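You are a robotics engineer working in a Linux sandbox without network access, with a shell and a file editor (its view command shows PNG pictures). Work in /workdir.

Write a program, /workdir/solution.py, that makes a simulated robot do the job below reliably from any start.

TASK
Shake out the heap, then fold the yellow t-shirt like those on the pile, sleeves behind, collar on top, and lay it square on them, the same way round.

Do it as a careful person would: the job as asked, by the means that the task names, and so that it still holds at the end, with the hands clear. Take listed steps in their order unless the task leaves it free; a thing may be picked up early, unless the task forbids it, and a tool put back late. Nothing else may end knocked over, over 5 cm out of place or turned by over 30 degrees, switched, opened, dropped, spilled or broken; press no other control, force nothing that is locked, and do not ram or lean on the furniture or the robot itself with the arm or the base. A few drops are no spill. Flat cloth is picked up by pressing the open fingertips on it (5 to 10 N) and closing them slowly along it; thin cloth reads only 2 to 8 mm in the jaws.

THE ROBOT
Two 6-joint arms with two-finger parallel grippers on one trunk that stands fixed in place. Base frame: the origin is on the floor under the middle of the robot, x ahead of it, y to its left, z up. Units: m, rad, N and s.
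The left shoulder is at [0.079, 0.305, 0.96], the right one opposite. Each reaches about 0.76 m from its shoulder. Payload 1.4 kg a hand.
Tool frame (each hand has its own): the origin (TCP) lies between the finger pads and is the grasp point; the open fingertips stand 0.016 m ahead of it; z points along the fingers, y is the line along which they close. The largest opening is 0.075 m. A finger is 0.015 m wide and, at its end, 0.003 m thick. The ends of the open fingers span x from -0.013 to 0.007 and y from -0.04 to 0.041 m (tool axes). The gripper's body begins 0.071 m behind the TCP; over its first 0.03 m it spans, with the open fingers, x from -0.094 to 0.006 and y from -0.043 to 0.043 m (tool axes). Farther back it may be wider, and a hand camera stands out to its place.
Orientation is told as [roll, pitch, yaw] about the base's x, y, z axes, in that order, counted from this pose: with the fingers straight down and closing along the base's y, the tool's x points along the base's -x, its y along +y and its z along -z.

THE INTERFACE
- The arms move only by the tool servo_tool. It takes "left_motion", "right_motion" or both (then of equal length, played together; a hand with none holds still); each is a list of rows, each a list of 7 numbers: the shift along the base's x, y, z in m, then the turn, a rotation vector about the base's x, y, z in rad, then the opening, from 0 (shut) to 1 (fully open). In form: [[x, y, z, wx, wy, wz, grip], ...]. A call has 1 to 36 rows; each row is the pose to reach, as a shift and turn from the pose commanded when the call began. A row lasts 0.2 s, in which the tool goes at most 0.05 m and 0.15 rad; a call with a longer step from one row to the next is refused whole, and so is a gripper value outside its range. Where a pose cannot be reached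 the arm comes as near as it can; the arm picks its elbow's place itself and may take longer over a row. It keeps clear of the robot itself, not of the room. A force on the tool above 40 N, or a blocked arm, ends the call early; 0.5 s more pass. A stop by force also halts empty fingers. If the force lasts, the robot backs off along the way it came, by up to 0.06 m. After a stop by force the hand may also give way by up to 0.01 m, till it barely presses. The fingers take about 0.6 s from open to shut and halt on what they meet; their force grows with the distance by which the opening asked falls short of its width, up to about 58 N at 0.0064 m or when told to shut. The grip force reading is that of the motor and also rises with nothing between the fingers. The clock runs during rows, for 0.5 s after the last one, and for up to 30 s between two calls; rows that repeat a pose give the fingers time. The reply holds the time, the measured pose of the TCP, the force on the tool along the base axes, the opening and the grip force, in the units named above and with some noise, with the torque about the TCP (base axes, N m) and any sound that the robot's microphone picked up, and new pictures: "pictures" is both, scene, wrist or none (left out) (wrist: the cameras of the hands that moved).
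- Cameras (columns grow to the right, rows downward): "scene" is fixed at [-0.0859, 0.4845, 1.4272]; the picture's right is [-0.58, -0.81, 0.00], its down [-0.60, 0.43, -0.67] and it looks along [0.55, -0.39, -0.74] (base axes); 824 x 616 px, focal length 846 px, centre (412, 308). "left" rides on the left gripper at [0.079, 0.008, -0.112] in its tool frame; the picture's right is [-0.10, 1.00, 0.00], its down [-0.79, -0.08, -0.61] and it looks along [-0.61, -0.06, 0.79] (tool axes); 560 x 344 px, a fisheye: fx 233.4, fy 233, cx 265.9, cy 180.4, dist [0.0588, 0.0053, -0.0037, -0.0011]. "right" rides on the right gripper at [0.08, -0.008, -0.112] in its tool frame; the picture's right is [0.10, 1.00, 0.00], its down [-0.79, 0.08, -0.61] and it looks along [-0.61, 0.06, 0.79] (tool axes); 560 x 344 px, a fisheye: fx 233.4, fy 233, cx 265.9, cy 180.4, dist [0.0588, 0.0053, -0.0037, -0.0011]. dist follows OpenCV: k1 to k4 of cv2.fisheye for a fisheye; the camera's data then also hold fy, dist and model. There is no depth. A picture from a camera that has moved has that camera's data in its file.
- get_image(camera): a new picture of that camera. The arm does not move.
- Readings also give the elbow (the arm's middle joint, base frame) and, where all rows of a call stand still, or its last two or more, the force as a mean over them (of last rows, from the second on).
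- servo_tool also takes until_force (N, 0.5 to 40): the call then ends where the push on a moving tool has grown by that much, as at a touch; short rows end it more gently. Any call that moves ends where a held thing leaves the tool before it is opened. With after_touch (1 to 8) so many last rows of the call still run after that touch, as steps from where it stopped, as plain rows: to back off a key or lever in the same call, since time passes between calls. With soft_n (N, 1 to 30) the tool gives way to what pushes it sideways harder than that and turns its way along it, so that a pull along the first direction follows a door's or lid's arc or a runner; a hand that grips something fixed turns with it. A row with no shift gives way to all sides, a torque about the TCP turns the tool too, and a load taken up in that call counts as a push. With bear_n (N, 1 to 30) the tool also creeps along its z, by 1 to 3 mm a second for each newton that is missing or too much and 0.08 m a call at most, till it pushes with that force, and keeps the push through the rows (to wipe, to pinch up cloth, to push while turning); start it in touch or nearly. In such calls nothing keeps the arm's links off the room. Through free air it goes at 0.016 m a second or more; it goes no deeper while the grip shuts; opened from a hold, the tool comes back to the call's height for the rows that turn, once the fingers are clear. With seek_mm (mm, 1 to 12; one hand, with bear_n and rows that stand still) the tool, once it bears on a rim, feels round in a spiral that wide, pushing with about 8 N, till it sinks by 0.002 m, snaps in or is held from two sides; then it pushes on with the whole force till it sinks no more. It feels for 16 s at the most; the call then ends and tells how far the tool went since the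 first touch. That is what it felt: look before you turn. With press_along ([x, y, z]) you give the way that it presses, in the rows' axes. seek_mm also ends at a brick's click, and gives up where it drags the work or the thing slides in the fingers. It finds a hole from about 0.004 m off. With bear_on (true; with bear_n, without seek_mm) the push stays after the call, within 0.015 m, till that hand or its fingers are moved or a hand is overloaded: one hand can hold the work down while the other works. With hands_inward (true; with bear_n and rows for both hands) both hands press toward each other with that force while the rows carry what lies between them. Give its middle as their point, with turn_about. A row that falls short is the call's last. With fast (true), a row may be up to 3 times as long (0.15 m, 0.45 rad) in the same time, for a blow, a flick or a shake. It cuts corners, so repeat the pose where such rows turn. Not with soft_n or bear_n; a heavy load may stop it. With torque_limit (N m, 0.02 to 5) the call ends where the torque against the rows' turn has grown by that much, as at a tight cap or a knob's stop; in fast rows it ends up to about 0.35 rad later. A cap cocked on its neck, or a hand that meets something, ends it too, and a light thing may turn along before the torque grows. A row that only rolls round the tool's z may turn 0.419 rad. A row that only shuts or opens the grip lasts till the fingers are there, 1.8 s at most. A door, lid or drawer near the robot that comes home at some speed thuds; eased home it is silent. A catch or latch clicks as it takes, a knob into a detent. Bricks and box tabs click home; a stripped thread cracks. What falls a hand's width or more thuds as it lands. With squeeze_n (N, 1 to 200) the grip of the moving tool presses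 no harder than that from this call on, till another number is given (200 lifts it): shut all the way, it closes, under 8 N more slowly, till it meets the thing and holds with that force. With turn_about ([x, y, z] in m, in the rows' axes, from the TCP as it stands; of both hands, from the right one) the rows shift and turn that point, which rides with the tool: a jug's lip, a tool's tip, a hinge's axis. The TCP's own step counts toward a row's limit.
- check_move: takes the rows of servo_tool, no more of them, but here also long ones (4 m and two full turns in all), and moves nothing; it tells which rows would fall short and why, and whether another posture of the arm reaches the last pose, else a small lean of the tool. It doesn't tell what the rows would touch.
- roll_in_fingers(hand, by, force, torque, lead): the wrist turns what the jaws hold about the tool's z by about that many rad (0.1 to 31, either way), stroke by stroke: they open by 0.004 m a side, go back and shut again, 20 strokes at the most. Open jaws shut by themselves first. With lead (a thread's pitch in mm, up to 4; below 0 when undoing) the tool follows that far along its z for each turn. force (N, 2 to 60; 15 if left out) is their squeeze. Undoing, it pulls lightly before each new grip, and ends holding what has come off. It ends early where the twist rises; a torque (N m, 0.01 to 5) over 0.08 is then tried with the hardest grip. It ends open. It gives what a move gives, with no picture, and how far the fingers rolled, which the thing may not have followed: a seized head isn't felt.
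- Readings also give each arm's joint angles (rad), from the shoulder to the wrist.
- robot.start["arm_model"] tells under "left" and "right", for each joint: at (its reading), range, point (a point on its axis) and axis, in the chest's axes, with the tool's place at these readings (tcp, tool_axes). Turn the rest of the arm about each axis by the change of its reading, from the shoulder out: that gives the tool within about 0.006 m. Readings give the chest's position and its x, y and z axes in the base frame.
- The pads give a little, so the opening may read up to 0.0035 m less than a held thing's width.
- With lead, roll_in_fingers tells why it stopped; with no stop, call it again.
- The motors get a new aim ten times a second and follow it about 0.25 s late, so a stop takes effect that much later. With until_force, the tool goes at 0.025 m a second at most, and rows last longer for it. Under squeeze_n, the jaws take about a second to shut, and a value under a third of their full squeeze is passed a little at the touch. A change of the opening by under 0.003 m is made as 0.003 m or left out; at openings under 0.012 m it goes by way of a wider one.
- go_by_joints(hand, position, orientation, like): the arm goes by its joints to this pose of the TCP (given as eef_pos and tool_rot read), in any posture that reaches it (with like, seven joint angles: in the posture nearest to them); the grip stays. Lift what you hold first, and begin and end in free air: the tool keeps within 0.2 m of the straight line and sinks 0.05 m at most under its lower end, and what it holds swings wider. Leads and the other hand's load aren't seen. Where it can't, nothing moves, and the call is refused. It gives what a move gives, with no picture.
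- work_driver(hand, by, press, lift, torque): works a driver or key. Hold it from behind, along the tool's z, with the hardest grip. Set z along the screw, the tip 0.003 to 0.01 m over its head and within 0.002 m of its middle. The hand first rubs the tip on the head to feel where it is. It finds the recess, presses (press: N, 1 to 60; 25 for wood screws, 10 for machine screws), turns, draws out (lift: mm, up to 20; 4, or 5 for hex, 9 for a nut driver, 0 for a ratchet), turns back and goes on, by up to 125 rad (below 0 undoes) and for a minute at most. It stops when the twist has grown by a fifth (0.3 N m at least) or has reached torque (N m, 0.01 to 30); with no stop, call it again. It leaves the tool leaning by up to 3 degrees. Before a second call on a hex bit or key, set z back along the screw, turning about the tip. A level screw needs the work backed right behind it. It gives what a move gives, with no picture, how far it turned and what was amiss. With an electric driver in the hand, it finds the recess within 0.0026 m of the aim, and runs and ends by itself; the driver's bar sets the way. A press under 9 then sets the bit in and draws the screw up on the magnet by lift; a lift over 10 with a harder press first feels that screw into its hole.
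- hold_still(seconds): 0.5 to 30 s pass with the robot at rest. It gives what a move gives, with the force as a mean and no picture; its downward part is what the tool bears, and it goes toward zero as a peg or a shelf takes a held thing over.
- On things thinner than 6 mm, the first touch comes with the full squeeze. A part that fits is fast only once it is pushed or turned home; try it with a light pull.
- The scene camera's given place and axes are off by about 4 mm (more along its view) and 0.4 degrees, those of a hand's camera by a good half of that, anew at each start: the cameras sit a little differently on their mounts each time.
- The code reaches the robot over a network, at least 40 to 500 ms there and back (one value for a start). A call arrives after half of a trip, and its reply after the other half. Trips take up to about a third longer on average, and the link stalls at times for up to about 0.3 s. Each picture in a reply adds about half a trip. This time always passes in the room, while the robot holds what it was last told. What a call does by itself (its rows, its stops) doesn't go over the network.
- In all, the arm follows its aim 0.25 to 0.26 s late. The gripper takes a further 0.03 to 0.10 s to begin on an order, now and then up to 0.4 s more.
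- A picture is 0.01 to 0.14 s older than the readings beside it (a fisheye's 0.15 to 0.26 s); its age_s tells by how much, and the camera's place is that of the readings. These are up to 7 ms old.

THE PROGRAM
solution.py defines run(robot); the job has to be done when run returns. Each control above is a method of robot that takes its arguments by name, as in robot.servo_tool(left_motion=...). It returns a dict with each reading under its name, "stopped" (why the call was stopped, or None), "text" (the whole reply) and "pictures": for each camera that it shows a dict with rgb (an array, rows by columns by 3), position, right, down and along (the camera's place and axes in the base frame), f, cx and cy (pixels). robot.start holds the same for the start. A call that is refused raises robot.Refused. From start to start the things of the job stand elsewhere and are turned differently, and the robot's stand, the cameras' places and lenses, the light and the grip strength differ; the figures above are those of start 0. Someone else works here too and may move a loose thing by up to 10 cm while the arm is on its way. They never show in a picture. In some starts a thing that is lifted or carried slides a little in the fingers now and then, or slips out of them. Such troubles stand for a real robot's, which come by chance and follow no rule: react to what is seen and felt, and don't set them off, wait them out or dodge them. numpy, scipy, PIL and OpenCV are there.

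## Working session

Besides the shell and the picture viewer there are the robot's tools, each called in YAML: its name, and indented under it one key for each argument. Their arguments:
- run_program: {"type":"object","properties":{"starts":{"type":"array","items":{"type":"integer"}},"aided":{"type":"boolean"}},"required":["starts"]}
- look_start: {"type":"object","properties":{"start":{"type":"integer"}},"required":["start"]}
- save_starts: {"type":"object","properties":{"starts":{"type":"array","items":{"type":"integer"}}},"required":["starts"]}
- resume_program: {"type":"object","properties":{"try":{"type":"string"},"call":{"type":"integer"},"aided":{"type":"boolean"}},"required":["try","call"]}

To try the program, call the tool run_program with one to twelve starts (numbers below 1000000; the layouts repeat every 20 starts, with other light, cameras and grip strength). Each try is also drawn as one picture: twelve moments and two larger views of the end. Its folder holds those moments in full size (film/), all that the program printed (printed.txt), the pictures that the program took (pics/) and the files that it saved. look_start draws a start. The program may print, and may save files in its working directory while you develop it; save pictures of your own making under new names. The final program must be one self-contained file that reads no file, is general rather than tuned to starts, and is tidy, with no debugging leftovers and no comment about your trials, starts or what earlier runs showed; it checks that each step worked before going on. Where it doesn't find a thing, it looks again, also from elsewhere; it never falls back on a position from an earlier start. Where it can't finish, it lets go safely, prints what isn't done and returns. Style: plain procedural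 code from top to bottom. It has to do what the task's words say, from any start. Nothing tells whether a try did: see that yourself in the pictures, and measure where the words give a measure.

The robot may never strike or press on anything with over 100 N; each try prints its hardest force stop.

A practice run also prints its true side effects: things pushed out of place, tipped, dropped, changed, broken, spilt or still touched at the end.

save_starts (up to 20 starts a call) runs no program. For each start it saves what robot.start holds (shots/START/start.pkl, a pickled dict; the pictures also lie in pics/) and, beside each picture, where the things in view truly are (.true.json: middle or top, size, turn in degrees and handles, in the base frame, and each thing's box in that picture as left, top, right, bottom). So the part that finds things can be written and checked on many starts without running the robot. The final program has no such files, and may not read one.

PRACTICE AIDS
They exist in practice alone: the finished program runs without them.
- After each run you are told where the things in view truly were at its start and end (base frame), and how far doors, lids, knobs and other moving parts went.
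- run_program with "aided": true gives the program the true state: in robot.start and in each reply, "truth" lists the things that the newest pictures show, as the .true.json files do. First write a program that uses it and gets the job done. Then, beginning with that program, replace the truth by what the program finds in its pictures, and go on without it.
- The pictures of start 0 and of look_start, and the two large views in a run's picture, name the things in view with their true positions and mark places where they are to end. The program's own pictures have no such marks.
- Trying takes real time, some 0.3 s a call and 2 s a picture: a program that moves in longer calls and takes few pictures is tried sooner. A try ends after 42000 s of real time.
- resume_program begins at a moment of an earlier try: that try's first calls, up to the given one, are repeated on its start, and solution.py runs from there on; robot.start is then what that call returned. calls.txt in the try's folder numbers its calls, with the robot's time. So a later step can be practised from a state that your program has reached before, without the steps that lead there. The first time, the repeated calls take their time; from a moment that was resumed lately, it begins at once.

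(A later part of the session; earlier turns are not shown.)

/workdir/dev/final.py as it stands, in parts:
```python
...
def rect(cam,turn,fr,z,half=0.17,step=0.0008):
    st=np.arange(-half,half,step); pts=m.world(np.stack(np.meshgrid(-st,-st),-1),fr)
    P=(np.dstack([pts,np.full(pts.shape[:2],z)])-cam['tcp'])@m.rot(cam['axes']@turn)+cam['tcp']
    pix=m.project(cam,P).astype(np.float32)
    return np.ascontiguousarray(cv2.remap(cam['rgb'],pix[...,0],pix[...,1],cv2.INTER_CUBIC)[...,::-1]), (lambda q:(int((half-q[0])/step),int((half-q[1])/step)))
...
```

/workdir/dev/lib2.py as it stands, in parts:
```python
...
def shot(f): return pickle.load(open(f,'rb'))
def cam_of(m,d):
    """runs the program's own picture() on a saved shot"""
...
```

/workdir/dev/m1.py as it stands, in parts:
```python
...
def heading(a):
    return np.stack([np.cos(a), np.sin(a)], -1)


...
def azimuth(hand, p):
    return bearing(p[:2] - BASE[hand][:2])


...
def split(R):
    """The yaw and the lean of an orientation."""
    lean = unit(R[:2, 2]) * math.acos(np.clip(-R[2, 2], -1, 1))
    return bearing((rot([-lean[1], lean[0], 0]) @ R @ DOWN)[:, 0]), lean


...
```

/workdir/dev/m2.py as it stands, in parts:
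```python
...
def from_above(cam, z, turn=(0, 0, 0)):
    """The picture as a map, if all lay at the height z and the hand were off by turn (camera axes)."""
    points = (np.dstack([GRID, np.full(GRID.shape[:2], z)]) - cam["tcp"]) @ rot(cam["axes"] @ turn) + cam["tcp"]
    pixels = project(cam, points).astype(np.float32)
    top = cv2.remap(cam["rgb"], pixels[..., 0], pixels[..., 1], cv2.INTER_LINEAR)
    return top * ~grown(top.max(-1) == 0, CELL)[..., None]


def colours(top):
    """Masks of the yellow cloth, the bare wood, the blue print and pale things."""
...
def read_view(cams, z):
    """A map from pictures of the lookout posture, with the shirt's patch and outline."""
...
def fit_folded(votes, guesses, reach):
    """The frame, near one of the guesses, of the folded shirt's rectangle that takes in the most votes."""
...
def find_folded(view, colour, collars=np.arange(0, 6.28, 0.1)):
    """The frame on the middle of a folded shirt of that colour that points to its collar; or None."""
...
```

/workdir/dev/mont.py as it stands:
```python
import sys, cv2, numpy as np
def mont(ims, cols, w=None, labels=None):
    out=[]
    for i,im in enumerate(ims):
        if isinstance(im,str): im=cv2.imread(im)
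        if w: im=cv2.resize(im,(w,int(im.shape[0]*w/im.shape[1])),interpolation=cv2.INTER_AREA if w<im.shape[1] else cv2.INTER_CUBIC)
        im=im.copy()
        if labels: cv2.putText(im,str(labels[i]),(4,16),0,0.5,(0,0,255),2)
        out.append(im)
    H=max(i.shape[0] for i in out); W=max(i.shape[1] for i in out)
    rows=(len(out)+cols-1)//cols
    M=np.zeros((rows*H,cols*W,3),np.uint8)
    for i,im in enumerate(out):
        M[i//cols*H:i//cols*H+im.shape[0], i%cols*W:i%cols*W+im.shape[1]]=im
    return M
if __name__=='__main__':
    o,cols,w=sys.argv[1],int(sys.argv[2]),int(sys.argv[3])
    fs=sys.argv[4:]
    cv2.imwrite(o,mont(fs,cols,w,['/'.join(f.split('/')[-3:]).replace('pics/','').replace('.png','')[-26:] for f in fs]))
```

```bash
cd /workdir; grep -v "^  t=.*right" runs/040_start40/log.txt | cut -c1-330; cat > dev/lay.py <<'E'
"""lay.py runs -> the folded shirt on its way to the pile"""
import sys; sys.path.insert(0,'/workdir/dev')
from lib2 import *
import final
m=final.m; ims=[]; names=[]
def add(cam,eps,fr,z,name,box=True):
    im,P=final.rect(cam,eps,fr,z,0.17,0.001)
    if box: cv2.rectangle(im,P((0.0945,0.1145)),P((-0.0945,-0.1145)),(0,0,255),1)
    ims.append(im); names.append(name)
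for r in sys.argv[1:]:
  pile=close=None
  for f in sorted(glob.glob(r+'/shot_*_left_*.pkl')):
    d=shot(f); cam=cam_of(m,d); p,R=d['pose']; tag=d['tag']
    if tag=='pile': pile=m.find_folded(m.read_view([cam],m.PILE_Z-0.01),'pale') or pile
    elif tag=='pileclose':
        c=m.colours(m.from_above(cam,m.PILE_Z-0.008)); close=m.fit_folded((c['pale']|c['blue'])*1.0-c['wood'],[pile],0.04)[1]; add(cam,np.zeros(3),close,m.PILE_Z-0.008,'close')
    elif tag in ('pinched','towing'):
        way=m.heading(m.split(R)[0]-np.pi/2); add(cam,np.zeros(3),(p[:2]+0.07*way,way),0.78,'%s %.1f'%(tag,1000*d['opening']),False)
    elif tag=='released': add(cam,np.zeros(3),close,0.797,tag)
    elif tag=='flipped':
        if m.azimuth('left',p)>1.0: add(cam,d['eps'],pile,0.797,'final')
        else:
            fr=m.find_folded(m.read_view([cam],0.755),'yellow')
            if fr: add(cam,d['eps'],fr,0.755,'table')
    elif tag=='after': add(cam,d['eps'],pile,0.775,tag)
cv2.imwrite('/workdir/view/a.png',mont(ims,5,None,names))
E
python3 dev/lay.py runs/040_start40
```

```text
  t=298.7 (1s) left to [0.407 0.204 1.251] y1.7 [ 0.8 -0.2] err [-0.001 -0.001  0.   ] [-0.     0.002  0.003] F [-1.1, 1.9, -3.7] open 0.0069   
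SNAP 1 flipped left [[0.358, 0.153, 0.754], [0.396, 0.309, 0.742], [0.416, 0.263, 0.749], [0.414, 0.195, 0.745]] [0.34, 0.211, 0.742] 0.31 0.774
FOLDED yellow (array([0.44 , 0.216]), array([-0.993, -0.117])) score 0.80 print [-0.004 -0.025] 0.002996
CHECK [0.105 0.106 0.107 0.109] [0.107 0.12  0.114 0.112]
MOVE tow
PINCH left (array([0.551, 0.226]), array([-0.993, -0.117])) (-1.4438518154494038, array([-0.063, -0.219])) r 0.492 opening 0.048
  t=304.9 (8s) left to [0.546 0.228 0.817] y-1.4 [-0.1 -0.2] err [-0.003  0.001  0.003] [-0.002 -0.008  0.003] F [-0.1, 0.5, -0.2] open 0.0476   
shift left [-0.004 -0.   ] agree 0.98
eps [ 0.018 -0.009  0.019]
  t=306.7 (16s) left to [0.542 0.228 0.753] y-1.4 [-0.1 -0.2] err [0.001 0.001 0.004] [ 0.001  0.002 -0.002] F [7.1, -0.1, 8.4] open 0.0476   
  t=308.3 (31s) left to [0.518 0.225 0.753] y-1.4 [-0.1 -0.2] err [0.005 0.001 0.005] [ 0.003 -0.014  0.   ] F [0.3, 0.8, 10.3] open 0.003   
  t=309.6 (26s) left to [0.523 0.225 0.779] y-1.4 [-0.  -0.2] err [-0.     0.001 -0.005] [0.    0.014 0.003] F [-5.2, 1.1, -1.4] open 0.003   
  t=315.9 (221s) left to [0.35  0.455 0.777] y1.6 [0.  0.3] err [0.002 0.    0.002] [ 0.002  0.004 -0.014] F [3.3, 1.5, -2.0] open 0.0028   
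  t=318.3 (55s) left to [0.327 0.444 0.901] y1.6 [0.  0.3] err [-0.001 -0.003  0.   ] [-0.002  0.002  0.007] F [0.0, 0.1, -2.9] open 0.0248   
  t=322.1 (8s) left to [0.11  0.656 1.251] y-2.9 [0.1 0.8] err [-0.002  0.001  0.   ] [-0.001  0.003  0.003] F [-0.4, -2.3, -4.6] open 0.0076   
SNAP 3 pile left [[0.533, 0.516, 0.754], [0.479, 0.368, 0.742], [0.461, 0.415, 0.745], [0.472, 0.479, 0.745]] [0.542, 0.455, 0.743] 0.31 0.774
FOLDED pale (array([0.072, 0.582]), array([0.69 , 0.723])) score 0.79 print [ 0.    -0.035] 0.003408
  t=325.8 (7s) left to [0.028 0.62  0.856] y2.3 [ 0.5 -0.2] err [ 0.     0.003 -0.001] [-0.003  0.006 -0.001] F [3.5, -5.7, 0.3] open 0.0076   
    folded white t-shirt [0.078, 0.584, 0.771] -43.0 0
    folded blue t-shirt [0.082, 0.595, 0.75] -46.0 0
SNAP 4 pileclose left [[0.533, 0.516, 0.754], [0.479, 0.368, 0.742], [0.461, 0.415, 0.745], [0.472, 0.479, 0.745]] [0.542, 0.455, 0.743] 0.31 0.774
PILE (array([0.072, 0.582]), array([0.69 , 0.723])) close (array([0.075, 0.579]), array([0.69 , 0.723])) 0.7104743 true {'name': 'folded white t-shirt', 'centre': [0.078, 0.584, 0.771], 'size': [0.189, 0.229, 0.021], 'yaw': -43.0, 'tilt': 0, 'foot_top_z': [0.761, 0.782]}
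  t=329.8 (8s) left to [0.4   0.417 1.251] y2.3 [0.7 0.3] err [ 0.003 -0.002  0.   ] [ 0.    -0.004 -0.008] F [-1.0, 0.8, -2.9] open 0.0076   
SNAP 5 flipped left [[0.533, 0.516, 0.754], [0.479, 0.368, 0.742], [0.461, 0.415, 0.745], [0.472, 0.479, 0.745]] [0.542, 0.455, 0.743] 0.31 0.774
FOLDED yellow (array([0.436, 0.461]), array([0.999, 0.038])) score 0.77 print [-0.001 -0.021] 0.003212
CHECK [0.105 0.109 0.107 0.104] [0.112 0.119 0.115 0.115]
MOVE lay
PINCH left (array([0.328, 0.434]), array([0.999, 0.038])) (1.5866925653649675, array([ 0.101, -0.487])) r 0.313 opening 0.070
  t=333.1 (7s) left to [0.343 0.433 0.82 ] y1.6 [ 0.1 -0.5] err [-0.003 -0.001  0.002] [0.006 0.008 0.006] F [1.2, 0.9, -0.6] open 0.0697   
shift left [0.002 0.002] agree 0.97
eps [ 0.018 -0.009  0.019]
  t=334.9 (37s) left to [0.345 0.435 0.757] y1.6 [ 0.1 -0.5] err [0.    0.    0.004] [-0.009 -0.001 -0.001] F [1.2, 2.5, 9.4] open 0.0697   
  t=337.0 (90s) left to [0.38  0.436 0.757] y1.6 [ 0.1 -0.5] err [-0.    -0.003  0.003] [-0.03   0.004  0.003] F [-4.8, -3.5, 5.8] open 0.0041   
    folded white t-shirt [0.078, 0.584, 0.771] -43.0 0
    folded blue t-shirt [0.082, 0.595, 0.75] -46.0 0
SNAP 7 pinched left [[0.541, 0.513, 0.753], [0.483, 0.363, 0.742], [0.467, 0.412, 0.745], [0.478, 0.479, 0.745]] [0.545, 0.45, 0.743] 0.28 0.784
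  t=342.2 (124s) left to [0.17  0.658 1.004] y2.3 [0.7 0.2] err [-0.001  0.002 -0.004] [ 0.007  0.011 -0.008] F [0.5, -5.6, -2.3] open 0.0039   
    folded white t-shirt [0.078, 0.584, 0.771] -43.0 0
    folded blue t-shirt [0.082, 0.595, 0.75] -46.0 0
SNAP 8 towing left [[0.138, 0.687, 0.778], [0.203, 0.649, 0.814], [0.18, 0.664, 0.887], [0.056, 0.733, 0.791]] [0.214, 0.704, 0.824] 0.14 1.013
  t=345.1 (57s) left to [0.037 0.522 0.821] y2.2 [0.8 0. ] err [0.002 0.001 0.003] [ 0.002 -0.012  0.002] F [1.2, 0.4, 2.2] open 0.0039   
    folded white t-shirt [0.078, 0.584, 0.771] -43.0 0
    folded blue t-shirt [0.082, 0.595, 0.75] -46.0 0
SNAP 9 towing left [[0.137, 0.684, 0.782], [0.183, 0.609, 0.783], [0.129, 0.583, 0.79], [0.007, 0.686, 0.741]] [0.181, 0.636, 0.81] 0.31 0.833
  t=347.9 (32s) left to [-0.012  0.507  0.947] y2.2 [0.8 0. ] err [ 0.001  0.002 -0.002] [-0.009 -0.007  0.008] F [2.0, 0.4, -2.4] open 0.0248   
    folded white t-shirt [0.078, 0.584, 0.771] -43.0 0
    folded blue t-shirt [0.082, 0.595, 0.75] -46.0 0
SNAP 10 released left [[0.137, 0.685, 0.782], [0.183, 0.609, 0.783], [0.13, 0.583, 0.79], [0.007, 0.686, 0.741]] [0.181, 0.64, 0.808] 0.32 0.825
  t=355.8 (50s) left to [-0.027  0.56   0.868] y2.4 [0. 0.] err [-0.001 -0.004  0.   ] [-0.001 -0.001 -0.008] F [-0.3, -0.1, -2.6] open 0.0248   
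FOLDED pale (array([0.072, 0.582]), array([0.69 , 0.723])) score 0.79 print [ 0.    -0.035] 0.00342
  t=359.3 (7s) left to [0.082 0.659 1.251] y-2.8 [0.  0.8] err [-0.001  0.001 -0.001] [-0.01   0.003  0.008] F [-1.3, 3.9, 6.6] open 0.0078   
SNAP 11 flipped left [[0.137, 0.685, 0.782], [0.184, 0.608, 0.783], [0.13, 0.583, 0.79], [0.007, 0.686, 0.741]] [0.181, 0.64, 0.807] 0.32 0.824
FOLDED yellow (array([0.079, 0.594]), array([0.77 , 0.638])) score 0.81 print [-0.007 -0.029] 0.0029479999999999997
FINAL sizes [ 0.035 -0.01 ] edges [ 0.03   0.006  0.017 -0.02 ] out [0.005 0.002 0.01  0.005] turn -0.12 print -0.007 {'name': 'yellow t-shirt', 'centre': [0.076, 0.601, 0.792], 'corners': [[0.071, 0.457, 0.785], [0.216, 0.578, 0.799], [0.083, 0.735, 0.763], [-0.045, 0.665, 0.746]], 'top_z': 0.824, 'own_corners': [[0.137, 0.685,
MISFIT 1.65
  t=360.8 (2s) left to [0.086 0.659 1.251] y-2.8 [0.  0.8] err [ 0.    -0.001 -0.001] [-0.005  0.     0.002] F [-0.9, 2.4, 5.5] open 0.0078   
SNAP 12 onpile left [[0.137, 0.685, 0.782], [0.184, 0.608, 0.783], [0.13, 0.583, 0.79], [0.007, 0.686, 0.741]] [0.181, 0.64, 0.807] 0.32 0.824
PINCH left (array([0.063, 0.605]), array([ 0.998, -0.059])) (1.511654850415301, array([ 0.09 , -0.005])) r 0.302 opening 0.040
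  t=365.2 (6s) left to [0.063 0.602 0.858] y1.5 [ 0.1 -0. ] err [ 0.002 -0.001  0.003] [-0.009 -0.007  0.005] F [-0.4, -0.3, 2.0] open 0.0398   
shift left [ 0.002 -0.006] agree 0.99
eps [ 0.018 -0.009  0.019]
  t=367.0 (27s) left to [0.065 0.596 0.793] y1.5 [ 0.1 -0. ] err [-0.001 -0.004  0.012] [-0.022  0.004  0.001] F [-1.4, 2.8, 31.4] open 0.0396   
  t=367.8 (20s) left to [0.065 0.596 0.801] y1.5 [ 0.1 -0. ] err [-0.001 -0.001  0.008] [-0.01   0.004  0.001] F [0.5, 1.4, 23.7] open 0.0396   
  t=368.6 (20s) left to [0.065 0.596 0.809] y1.5 [ 0.1 -0. ] err [-0.001  0.     0.002] [-0.003  0.003  0.003] F [-0.2, 4.8, 9.3] open 0.0398   
  t=370.2 (39s) left to [0.085 0.595 0.809] y1.5 [ 0.1 -0. ] err [-0.006 -0.001  0.   ] [-0.007  0.027 -0.016] F [-2.7, 3.2, 2.6] open 0.0025   
    folded white t-shirt [0.078, 0.584, 0.771] -43.0 0
    folded blue t-shirt [0.082, 0.595, 0.75] -46.0 0
SNAP 14 pinched left [[0.137, 0.685, 0.782], [0.184, 0.608, 0.783], [0.135, 0.582, 0.789], [0.007, 0.686, 0.741]] [0.179, 0.636, 0.811] 0.31 0.822
  t=372.7 (35s) left to [0.079 0.594 1.189] y1.5 [0.1 0.7] err [-0.     0.    -0.003] [-0.007  0.004 -0.004] F [-0.1, 0.0, 0.1] open 0.0025   
    folded white t-shirt [0.078, 0.584, 0.771] -43.0 0
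    folded blue t-shirt [0.082, 0.595, 0.75] -46.0 0
SNAP 15 towing left [[0.074, 0.639, 0.853], [0.003, 0.569, 0.835], [0.1, 0.56, 0.925], [0.012, 0.663, 0.983]] [0.155, 0.646, 1.021] 0.14 1.184
  t=375.9 (28s) left to [0.42 0.6  1.34] y0.0 [1. 1.] err [-0.002 -0.001 -0.002] [-0.01   0.011 -0.004] F [-3.6, -1.2, -3.7] open 0.0025   
  t=378.8 (24s) left to [0.42 0.6  1.34] y0.0 [1. 1.] err [-0.002  0.002  0.002] [ 0.007 -0.012  0.008] F [-3.4, -2.4, -5.9] open 0.0025   
SNAP 16 hang scene [[0.453, 0.584, 1.023], [0.413, 0.649, 0.998], [0.378, 0.576, 1.101], [0.498, 0.632, 1.15]] [0.463, 0.537, 1.199] 0.13 1.355
  t=383.0 (33s) left to [0.42  0.15  0.782] y0.0 [0.  0.5] err [0.005 0.002 0.003] [ 0.01  -0.007 -0.012] F [-7.9, 5.4, 1.3] open 0.0025   
  t=385.4 (11s) left to [0.424 0.115 0.904] y-0.0 [0.1 0.3] err [ 0.001 -0.001 -0.003] [-0.008 -0.002  0.006] F [-4.9, 1.8, -1.3] open 0.0354   
  t=390.8 (5s) left to [0.275 0.589 1.251] y2.9 [0.4 0.7] err [-0.003  0.001 -0.001] [ 0.006  0.007 -0.007] F [0.3, 3.1, 5.1] open 0.0069   
SNAP 17 after left [[0.445, 0.471, 0.744], [0.383, 0.487, 0.746], [0.37, 0.368, 0.741], [0.525, 0.358, 0.755]] [0.472, 0.287, 0.742] 0.41 0.8
```

View /workdir/view/a.png

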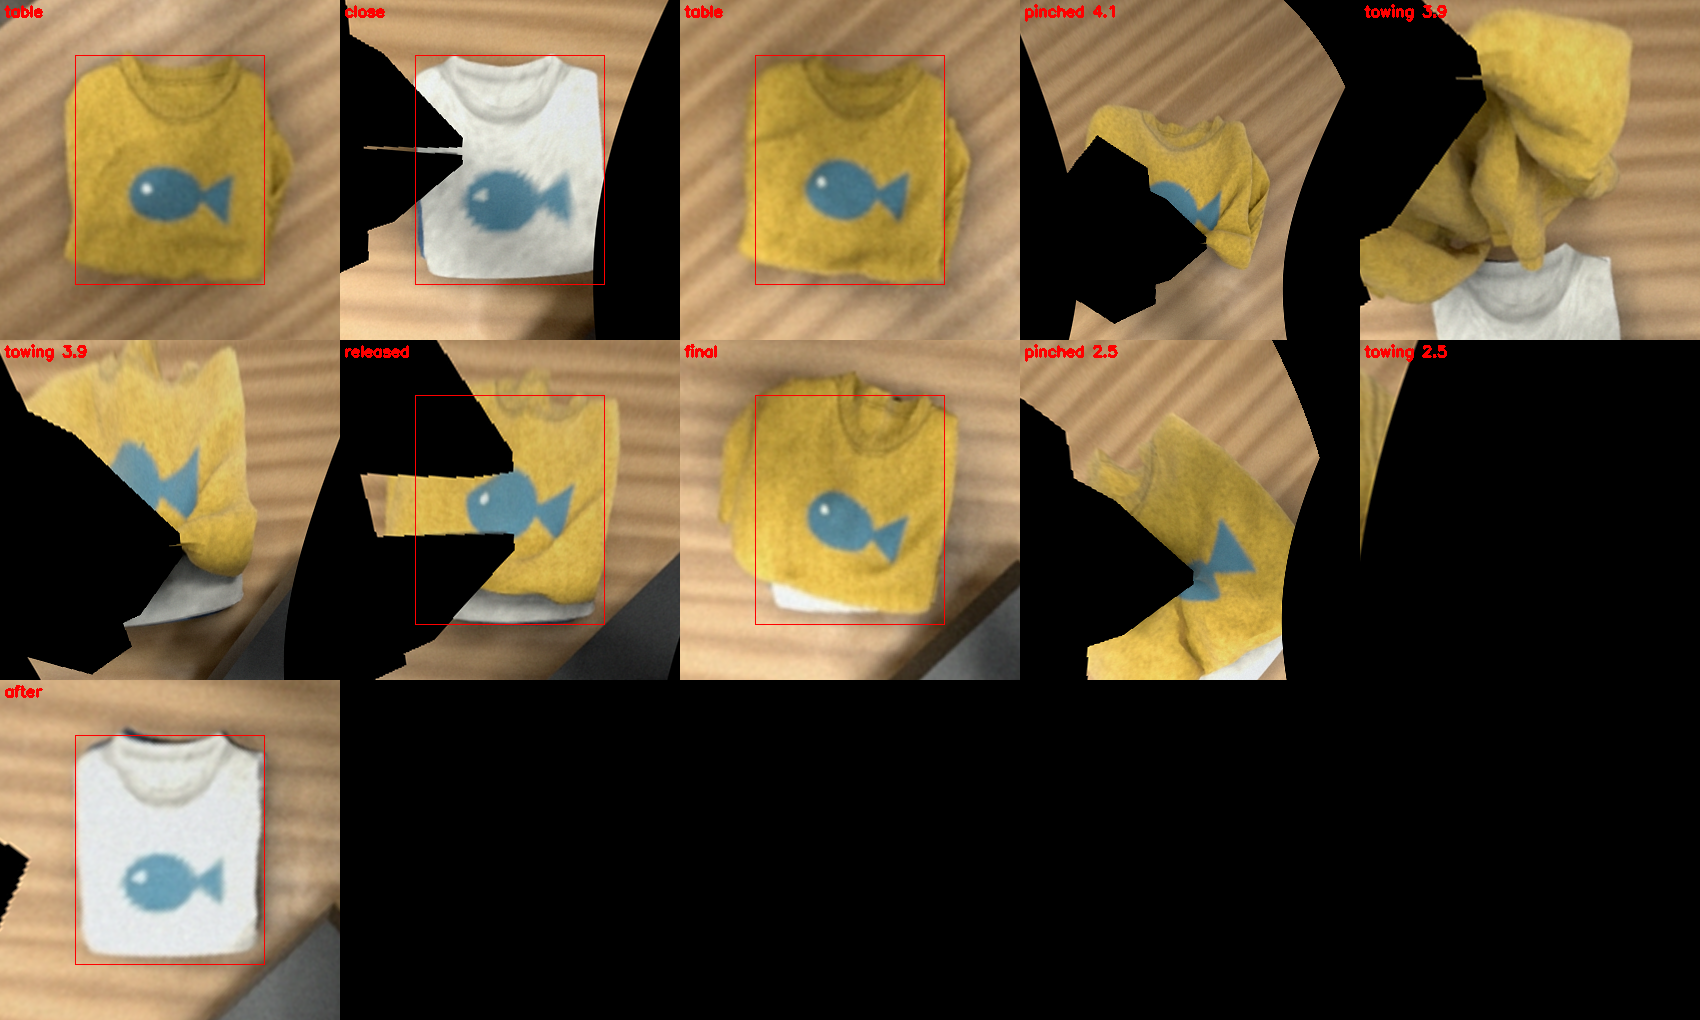

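```bash
cd /workdir; for r in runs/0{29,30,31,32,33,34,35,36,37,38,39,40}_*; do echo "$r $(grep -h '^V = ' $r/solution.py) | $(grep -o 'CLOSING = .*' $r/solution.py)"; grep -h "left to" $r/log.txt | sed -E 's/.*left to (\[[^]]*\]).* F (\[[^]]*\]) open ([0-9.]+).*/\3/' | tr '\n' ' '; echo; done; cat dev/x_pinch.py; for r in runs/028*; do echo -n "$r "; sed -n '/MOVE tow/,$p' $r/log.txt | grep "left to" | sed -E 's/.* F \[[^,]*, [^,]*, ([^]]*)\] open ([0-9.]+).*/\2(\1)/' | head -9 | tr '\n' ' '; echo; done
```

```text
runs/029_start40  | 
0.008 0.008 
runs/030_start41  | 
0.0084 0.0084 
runs/031_start40 V = dict(bite=0.052, scoop=0.0, film=True, closing=[(0.25, 0.1, 0.125), (0.5, 0.3, 0.25), (0.75, 0.7, 0.5), (0.88, 0.85, 0.625), (1, 1, 0.75), (1, 1, 1)]) | CLOSING = ((0.5, 0.3, 0.25), (0.75, 0.7, 0.5), (1, 1, 0.75), (1, 1, 1))
0.0704 0.0704 0.0612 0.052 0.0345 0.0244 0.0175 0.008 0.0044 0.0044 
runs/032_start40 V = dict(bite=0.045, scoop=0.28, film=True, closing=[(0.5, 0.3, 0.25), (0.75, 0.7, 0.5), (0.88, 0.95, 0.7), (1, 1, 1)]) | CLOSING = ((0.5, 0.3, 0.25), (0.75, 0.7, 0.5), (1, 1, 0.75), (1, 1, 1))
0.0633 0.0633 0.0474 0.0315 0.0177 0.0044 0.0041 0.0041 
runs/033_start40 V = dict(bite=0.045, inset=0.032, dip=0.0, scoop=0.0, film=True, closing=[(0.25, 0, 0.25), (0.5, 0, 0.5), (0.7, 0, 0.7), (0.9, 0, 1)]) | CLOSING = ((0.5, 0.3, 0.25), (0.75, 0.7, 0.5), (1, 1, 0.75), (1, 1, 1))
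0.0633 0.0633 0.0633 0.0471 0.0292 0.0168 0.0055 0.0055 
runs/034_start40 V = dict(bite=0.052, scoop=0.0, full=True, trail=0.14) | CLOSING = ((0.5, 0.3, 0.25), (0.75, 0.7, 0.5), (0.9, 1, 0.75), (1, 1, 1), (1, 1, 1))
0.0704 0.0704 0.0064 0.0039 0.0039 0.0039 0.0248 0.0078 
runs/035_start40 V = dict(bite=0.052, full=True, trail=0.13, lean=0.4) | CLOSING = ((0.5, 0.25), (0.75, 0.5), (0.9, 0.75), (1, 1), (1, 1))
0.0704 0.0704 0.0067 0.006 0.006 0.006 0.0248 0.0078 
runs/036_start40 V = dict(bite=0.052, full=True, trail=0.13, lean=0.4) | CLOSING = ((0.5, 0.25), (0.75, 0.5), (0.9, 0.75), (1, 1), (1, 1))
0.0704 0.0704 0.0041 0.0039 0.0039 0.0039 0.0248 0.0248 0.0248 0.0076 
runs/037_start40 V = dict(bite=0.056, full=True, trail=0.135, lean=0.2, back=0.0, last=0.15, film=True, low=0.025, reach=0.615) | CLOSING = ((0.5, 0.25), (0.75, 0.5), (0.9, 0.75), (1, 1), (1, 1))
0.0743 0.0743 0.0083 0.0046 0.0044 0.0044 0.0044 0.0044 0.0044 0.0044 0.0041 0.0041 0.0041 0.0041 0.0253 0.0085 
runs/038_start40 V = dict(bite=0.052, full=True, lean=0.3, film=True) | CLOSING = ((0.5, 0.25), (0.75, 0.5), (0.9, 0.75), (1, 1), (1, 1))
0.0704 0.0704 0.0044 0.0044 0.0039 0.0039 0.0039 0.0039 0.0039 0.0039 0.0039 0.0251 0.008 
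runs/039_start40 V = dict(bite=0.052, lean=-0.56, u=-0.02) | CLOSING = ((0.5, 0.25), (0.75, 0.5), (0.9, 0.75), (1, 1), (1, 1))
0.0476 0.0478 0.003 0.003 0.003 0.0248 0.0078 0.0699 0.0697 0.0064 0.0062 0.006 0.006 0.0039 0.0039 0.0039 0.0039 0.0039 0.0039 0.0248 0.0078 
runs/040_start40 V = dict(less=0.14, fetch=True) | CLOSING = ((0.5, 0.25), (0.75, 0.5), (0.9, 0.75), (1, 1), (1, 1))
0.0069 0.0476 0.0476 0.003 0.003 0.0028 0.0248 0.0076 0.0076 0.0076 0.0697 0.0697 0.0041 0.0039 0.0039 0.0248 0.0248 0.0078 0.0078 0.0398 0.0396 0.0396 0.0398 0.0025 0.0025 0.0025 0.0025 0.0025 0.0354 0.0069 


def run(robot):
    global TOW_LEAN
    S.update(robot=robot, reply=robot.start, grip={h: 0.1 for h in HANDS}, weight=np.eye(3) / 0.01 ** 2,
             pile=(np.array([0.067, 0.587]), unit([0.684, 0.729])))
    S["evidence"] = S["weight"] @ [0.018, -0.009, 0.019]
    S["origin"] = {h: measured(h) for h in HANDS}
    view = read_view([picture("left", "flipped")], TABLE_Z + 0.015)
    S.update(V)
    TOW_LEAN = V.get("lean", 0.4)
    folded = find_folded(view, "yellow", np.pi + np.arange(-1, 1.01, 0.1))
    length = np.ptp(local(view["outline"], folded)[:, 1])
    edge = world([V.get("u", 0), ends_at(view, folded, 0)[0] + V.get("inset", 0)], folded)
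    roll = wrap(bearing(folded[1]) + np.pi / 2 - azimuth("left", edge))
    bite = pinch(view, {"left": (edge, folded[1])}, V["bite"], {"left": TOW_LEAN * left_of(folded[1])}, {"left": roll}, doubt=0.02)
    snap("left", "pinched")
    if V.get("full"):
        tow(-folded[1], S["pile"])
        snap("left", "way")
        set_down(S["pile"], (FOLDED_LENGTH + length) / 2 + 0.011 - bite - V.get("inset", 0))
        snap("left", "released")
        if V.get("pat"):
            pat(S["pile"], V["pat"], 0.025)
            snap("left", "patted")
        look(spin_for(S["pile"][0]), "flipped")
    else:
        p, R = measured("left")
        for z, back in ((0.09, 0.02),):
            play({"left": line(S["origin"]["left"], pose_at("left", p + at(-back * folded[1], z), *split(R)), 0, 0.03)})
            snap("left", "lifted"); snap("scene", "lifted")
    print([l[l.find("open"):][:11] for l in open("log.txt") if " open " in l])
runs/028_start25 0.07(-0.9) 0.0697(12.5) 0.0062(11.6) 0.0045(-2.0) 0.0045(-1.0) 0.0045(2.1) 0.0244(0.2) 0.007(-4.0) 
runs/028_start28 0.0702(-0.2) 0.0701(9.9) 0.007(8.9) 0.0061(-2.1) 0.0061(-1.3) 0.0062(0.7) 0.0253(-2.7) 0.0083(-2.7) 
runs/028_start29 
runs/028_start32 0.0699(-0.1) 0.0697(14.6) 0.007(13.7) 0.0059(-1.5) 0.0059(0.0) 0.0059(2.9) 0.0249(-2.5) 0.0078(-3.0) 
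runs/028_start33 0.0696(-1.5) 0.0694(13.4) 0.0077(12.9) 0.0043(-1.9) 0.0041(0.6) 0.0041(2.7) 0.0252(-2.7) 0.0082(-2.8) 
runs/028_start35 
runs/028_start36 0.0699(0.0) 0.0696(11.9) 0.0067(12.6) 0.0056(-2.1) 0.0056(-0.4) 0.0056(2.9) 0.0244(-2.8) 0.007(-6.3) 
runs/028_start38 
runs/028_start40 0.0704(1.0) 0.0702(7.5) 0.0071(11.3) 0.0037(-2.0) 0.0037(-0.7) 0.0037(3.2) 0.0246(-3.0) 0.0074(4.1) 
runs/028_start41 0.0704(0.3) 0.0702(14.1) 0.0081(15.0) 0.0073(-2.8) 0.0073(-0.6) 0.0073(2.2) 0.0253(-3.6) 0.0084(-3.6) 
runs/028_start42 0.0698(0.1) 0.0698(8.8) 0.0061(9.5) 0.0052(-0.8) 0.0054(-0.8) 0.0054(2.5) 0.0254(-2.9) 0.0067(-4.7) 
runs/028_start43 0.0706(-0.2) 0.0702(11.3) 0.0078(12.8) 0.0043(-2.3) 0.0043(-1.6) 0.0043(2.0) 0.025(-2.7) 0.0082(0.7) 
```

```bash
cd /workdir; cat dev/ba.py; python3 dev/ba.py runs/028_start{25,28,32,33,36,40,41,42,43}
```

```text
"""ba.py runs... -> per try: flipped view, tow stop (wrist), final view"""
import sys; sys.path.insert(0,'/workdir/dev')
from lib2 import *
import final
m=final.m; ims=[]; names=[]
for r in sys.argv[1:]:
    fs=sorted(glob.glob(r+'/shot_*_flipped.pkl')); ps=sorted(glob.glob(r+'/shot_*_left_pile.pkl')); ts=sorted(glob.glob(r+'/shot_*_left_towing.pkl'))
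    if len(fs)<2 or not ts: continue
    d=shot(fs[0]); cam=cam_of(m,d); v=m.read_view([cam],0.755); fo=m.find_folded(v,'yellow')
    im,P=final.rect(cam,d['eps'],fo,0.755,0.16,0.001); cv2.rectangle(im,P((0.0945,0.1145)),P((-0.0945,-0.1145)),(0,0,255),1); ims.append(im); names.append(r[-2:]+' flipped')
    d=shot(ts[-1]); p,R=d['pose']; way=m.heading(m.split(R)[0]-np.pi/2)
    im,P=final.rect(cam_of(m,d),np.zeros(3),(p[:2]+0.09*way,way),0.77,0.16,0.001); ims.append(im); names.append('stop %.1f'%(1000*d['opening']))
    d=shot(fs[-1]); cp=cam_of(m,shot(ps[-1])); cam=cam_of(m,d); pile=m.find_folded(m.read_view([cp],m.PILE_Z-0.01),'pale')
    im,P=final.rect(cam,d['eps'],pile,0.795,0.16,0.001); cv2.rectangle(im,P((0.0945,0.1145)),P((-0.0945,-0.1145)),(0,0,255),1); ims.append(im); names.append('final')
cv2.imwrite('/workdir/view/a.png',mont(ims,6,None,names))
```

View /workdir/view/a.png

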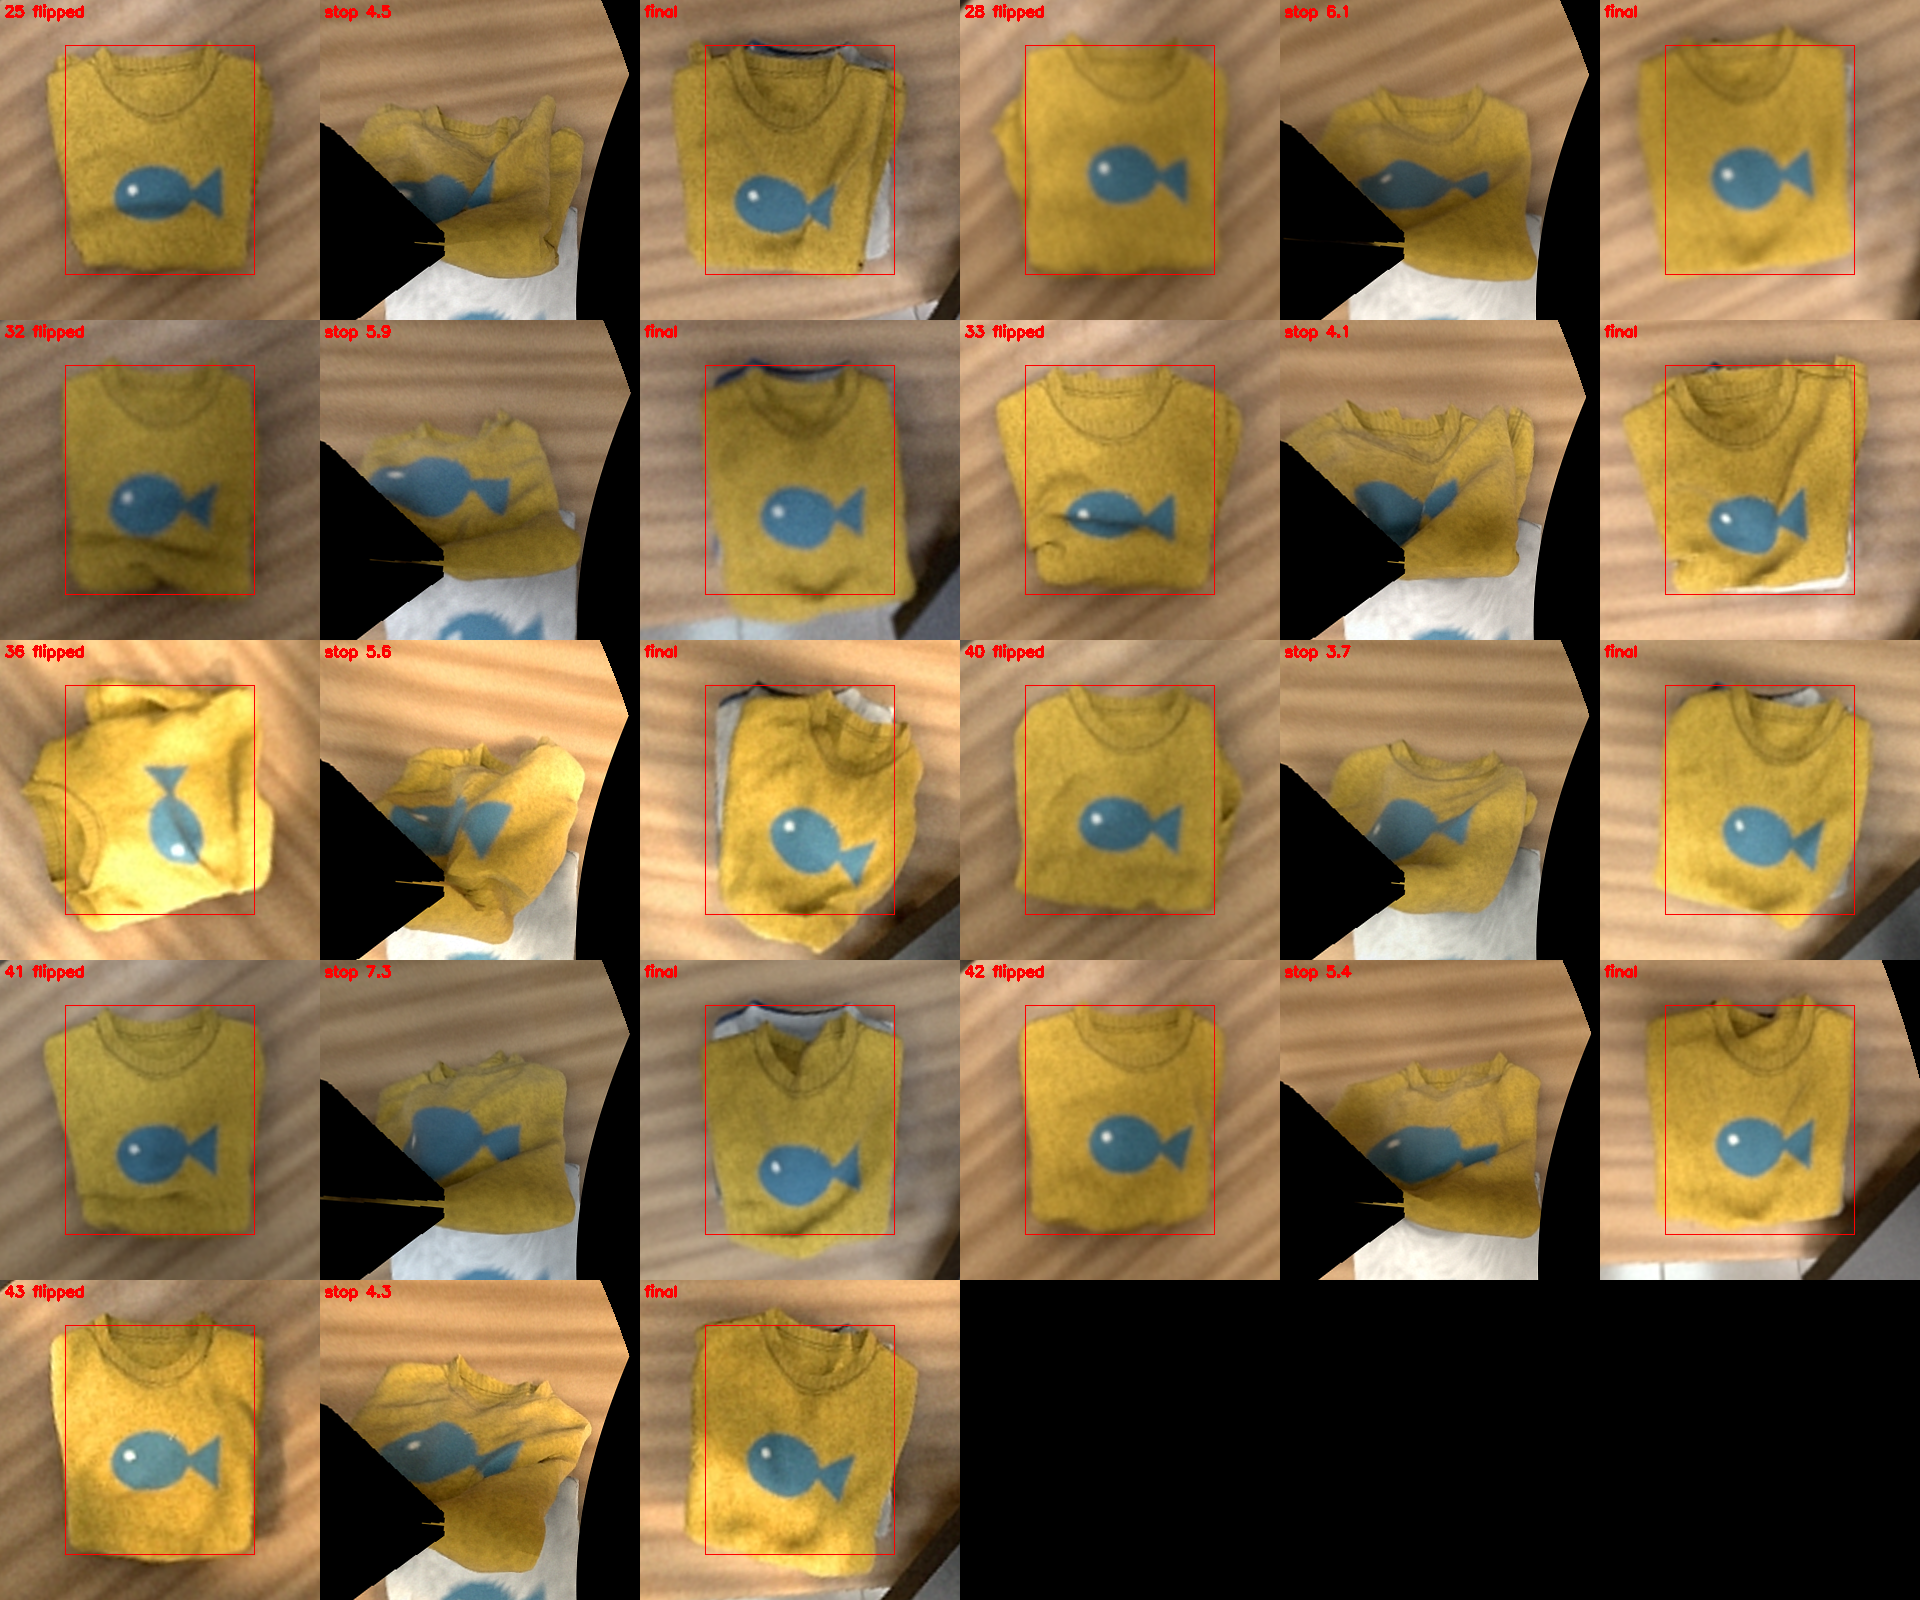

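```bash
cd /workdir; python3 - <<'E'
import sys; sys.path.insert(0,'/workdir/dev')
from lib2 import *
ims=[];names=[]
for r in ('031','033','035','036','039','040'):
    for f in sorted(glob.glob('runs/%s_start40/shot_*_left_*.pkl'%r)):
        d=shot(f)
        if d['tag'] in ('flipped','pile','pileclose','onpile','after','released','laid','patted'): continue
        if r in ('035','036') and d['tag'] not in ('pinched',): continue
        if r in ('039','040') and (d['tag'] not in ('pinched','hover') or d['t']<320 or d['t']>345): continue
        im=d['cam']['rgb'][20:300,110:430,::-1]; ims.append(np.ascontiguousarray(im)); names.append('%s %s %.1f'%(r,d['tag'],1000*d['opening']))
print(len(ims))
cv2.imwrite('view/a.png',mont(ims,6,None,names))
E
```

```text
21
```

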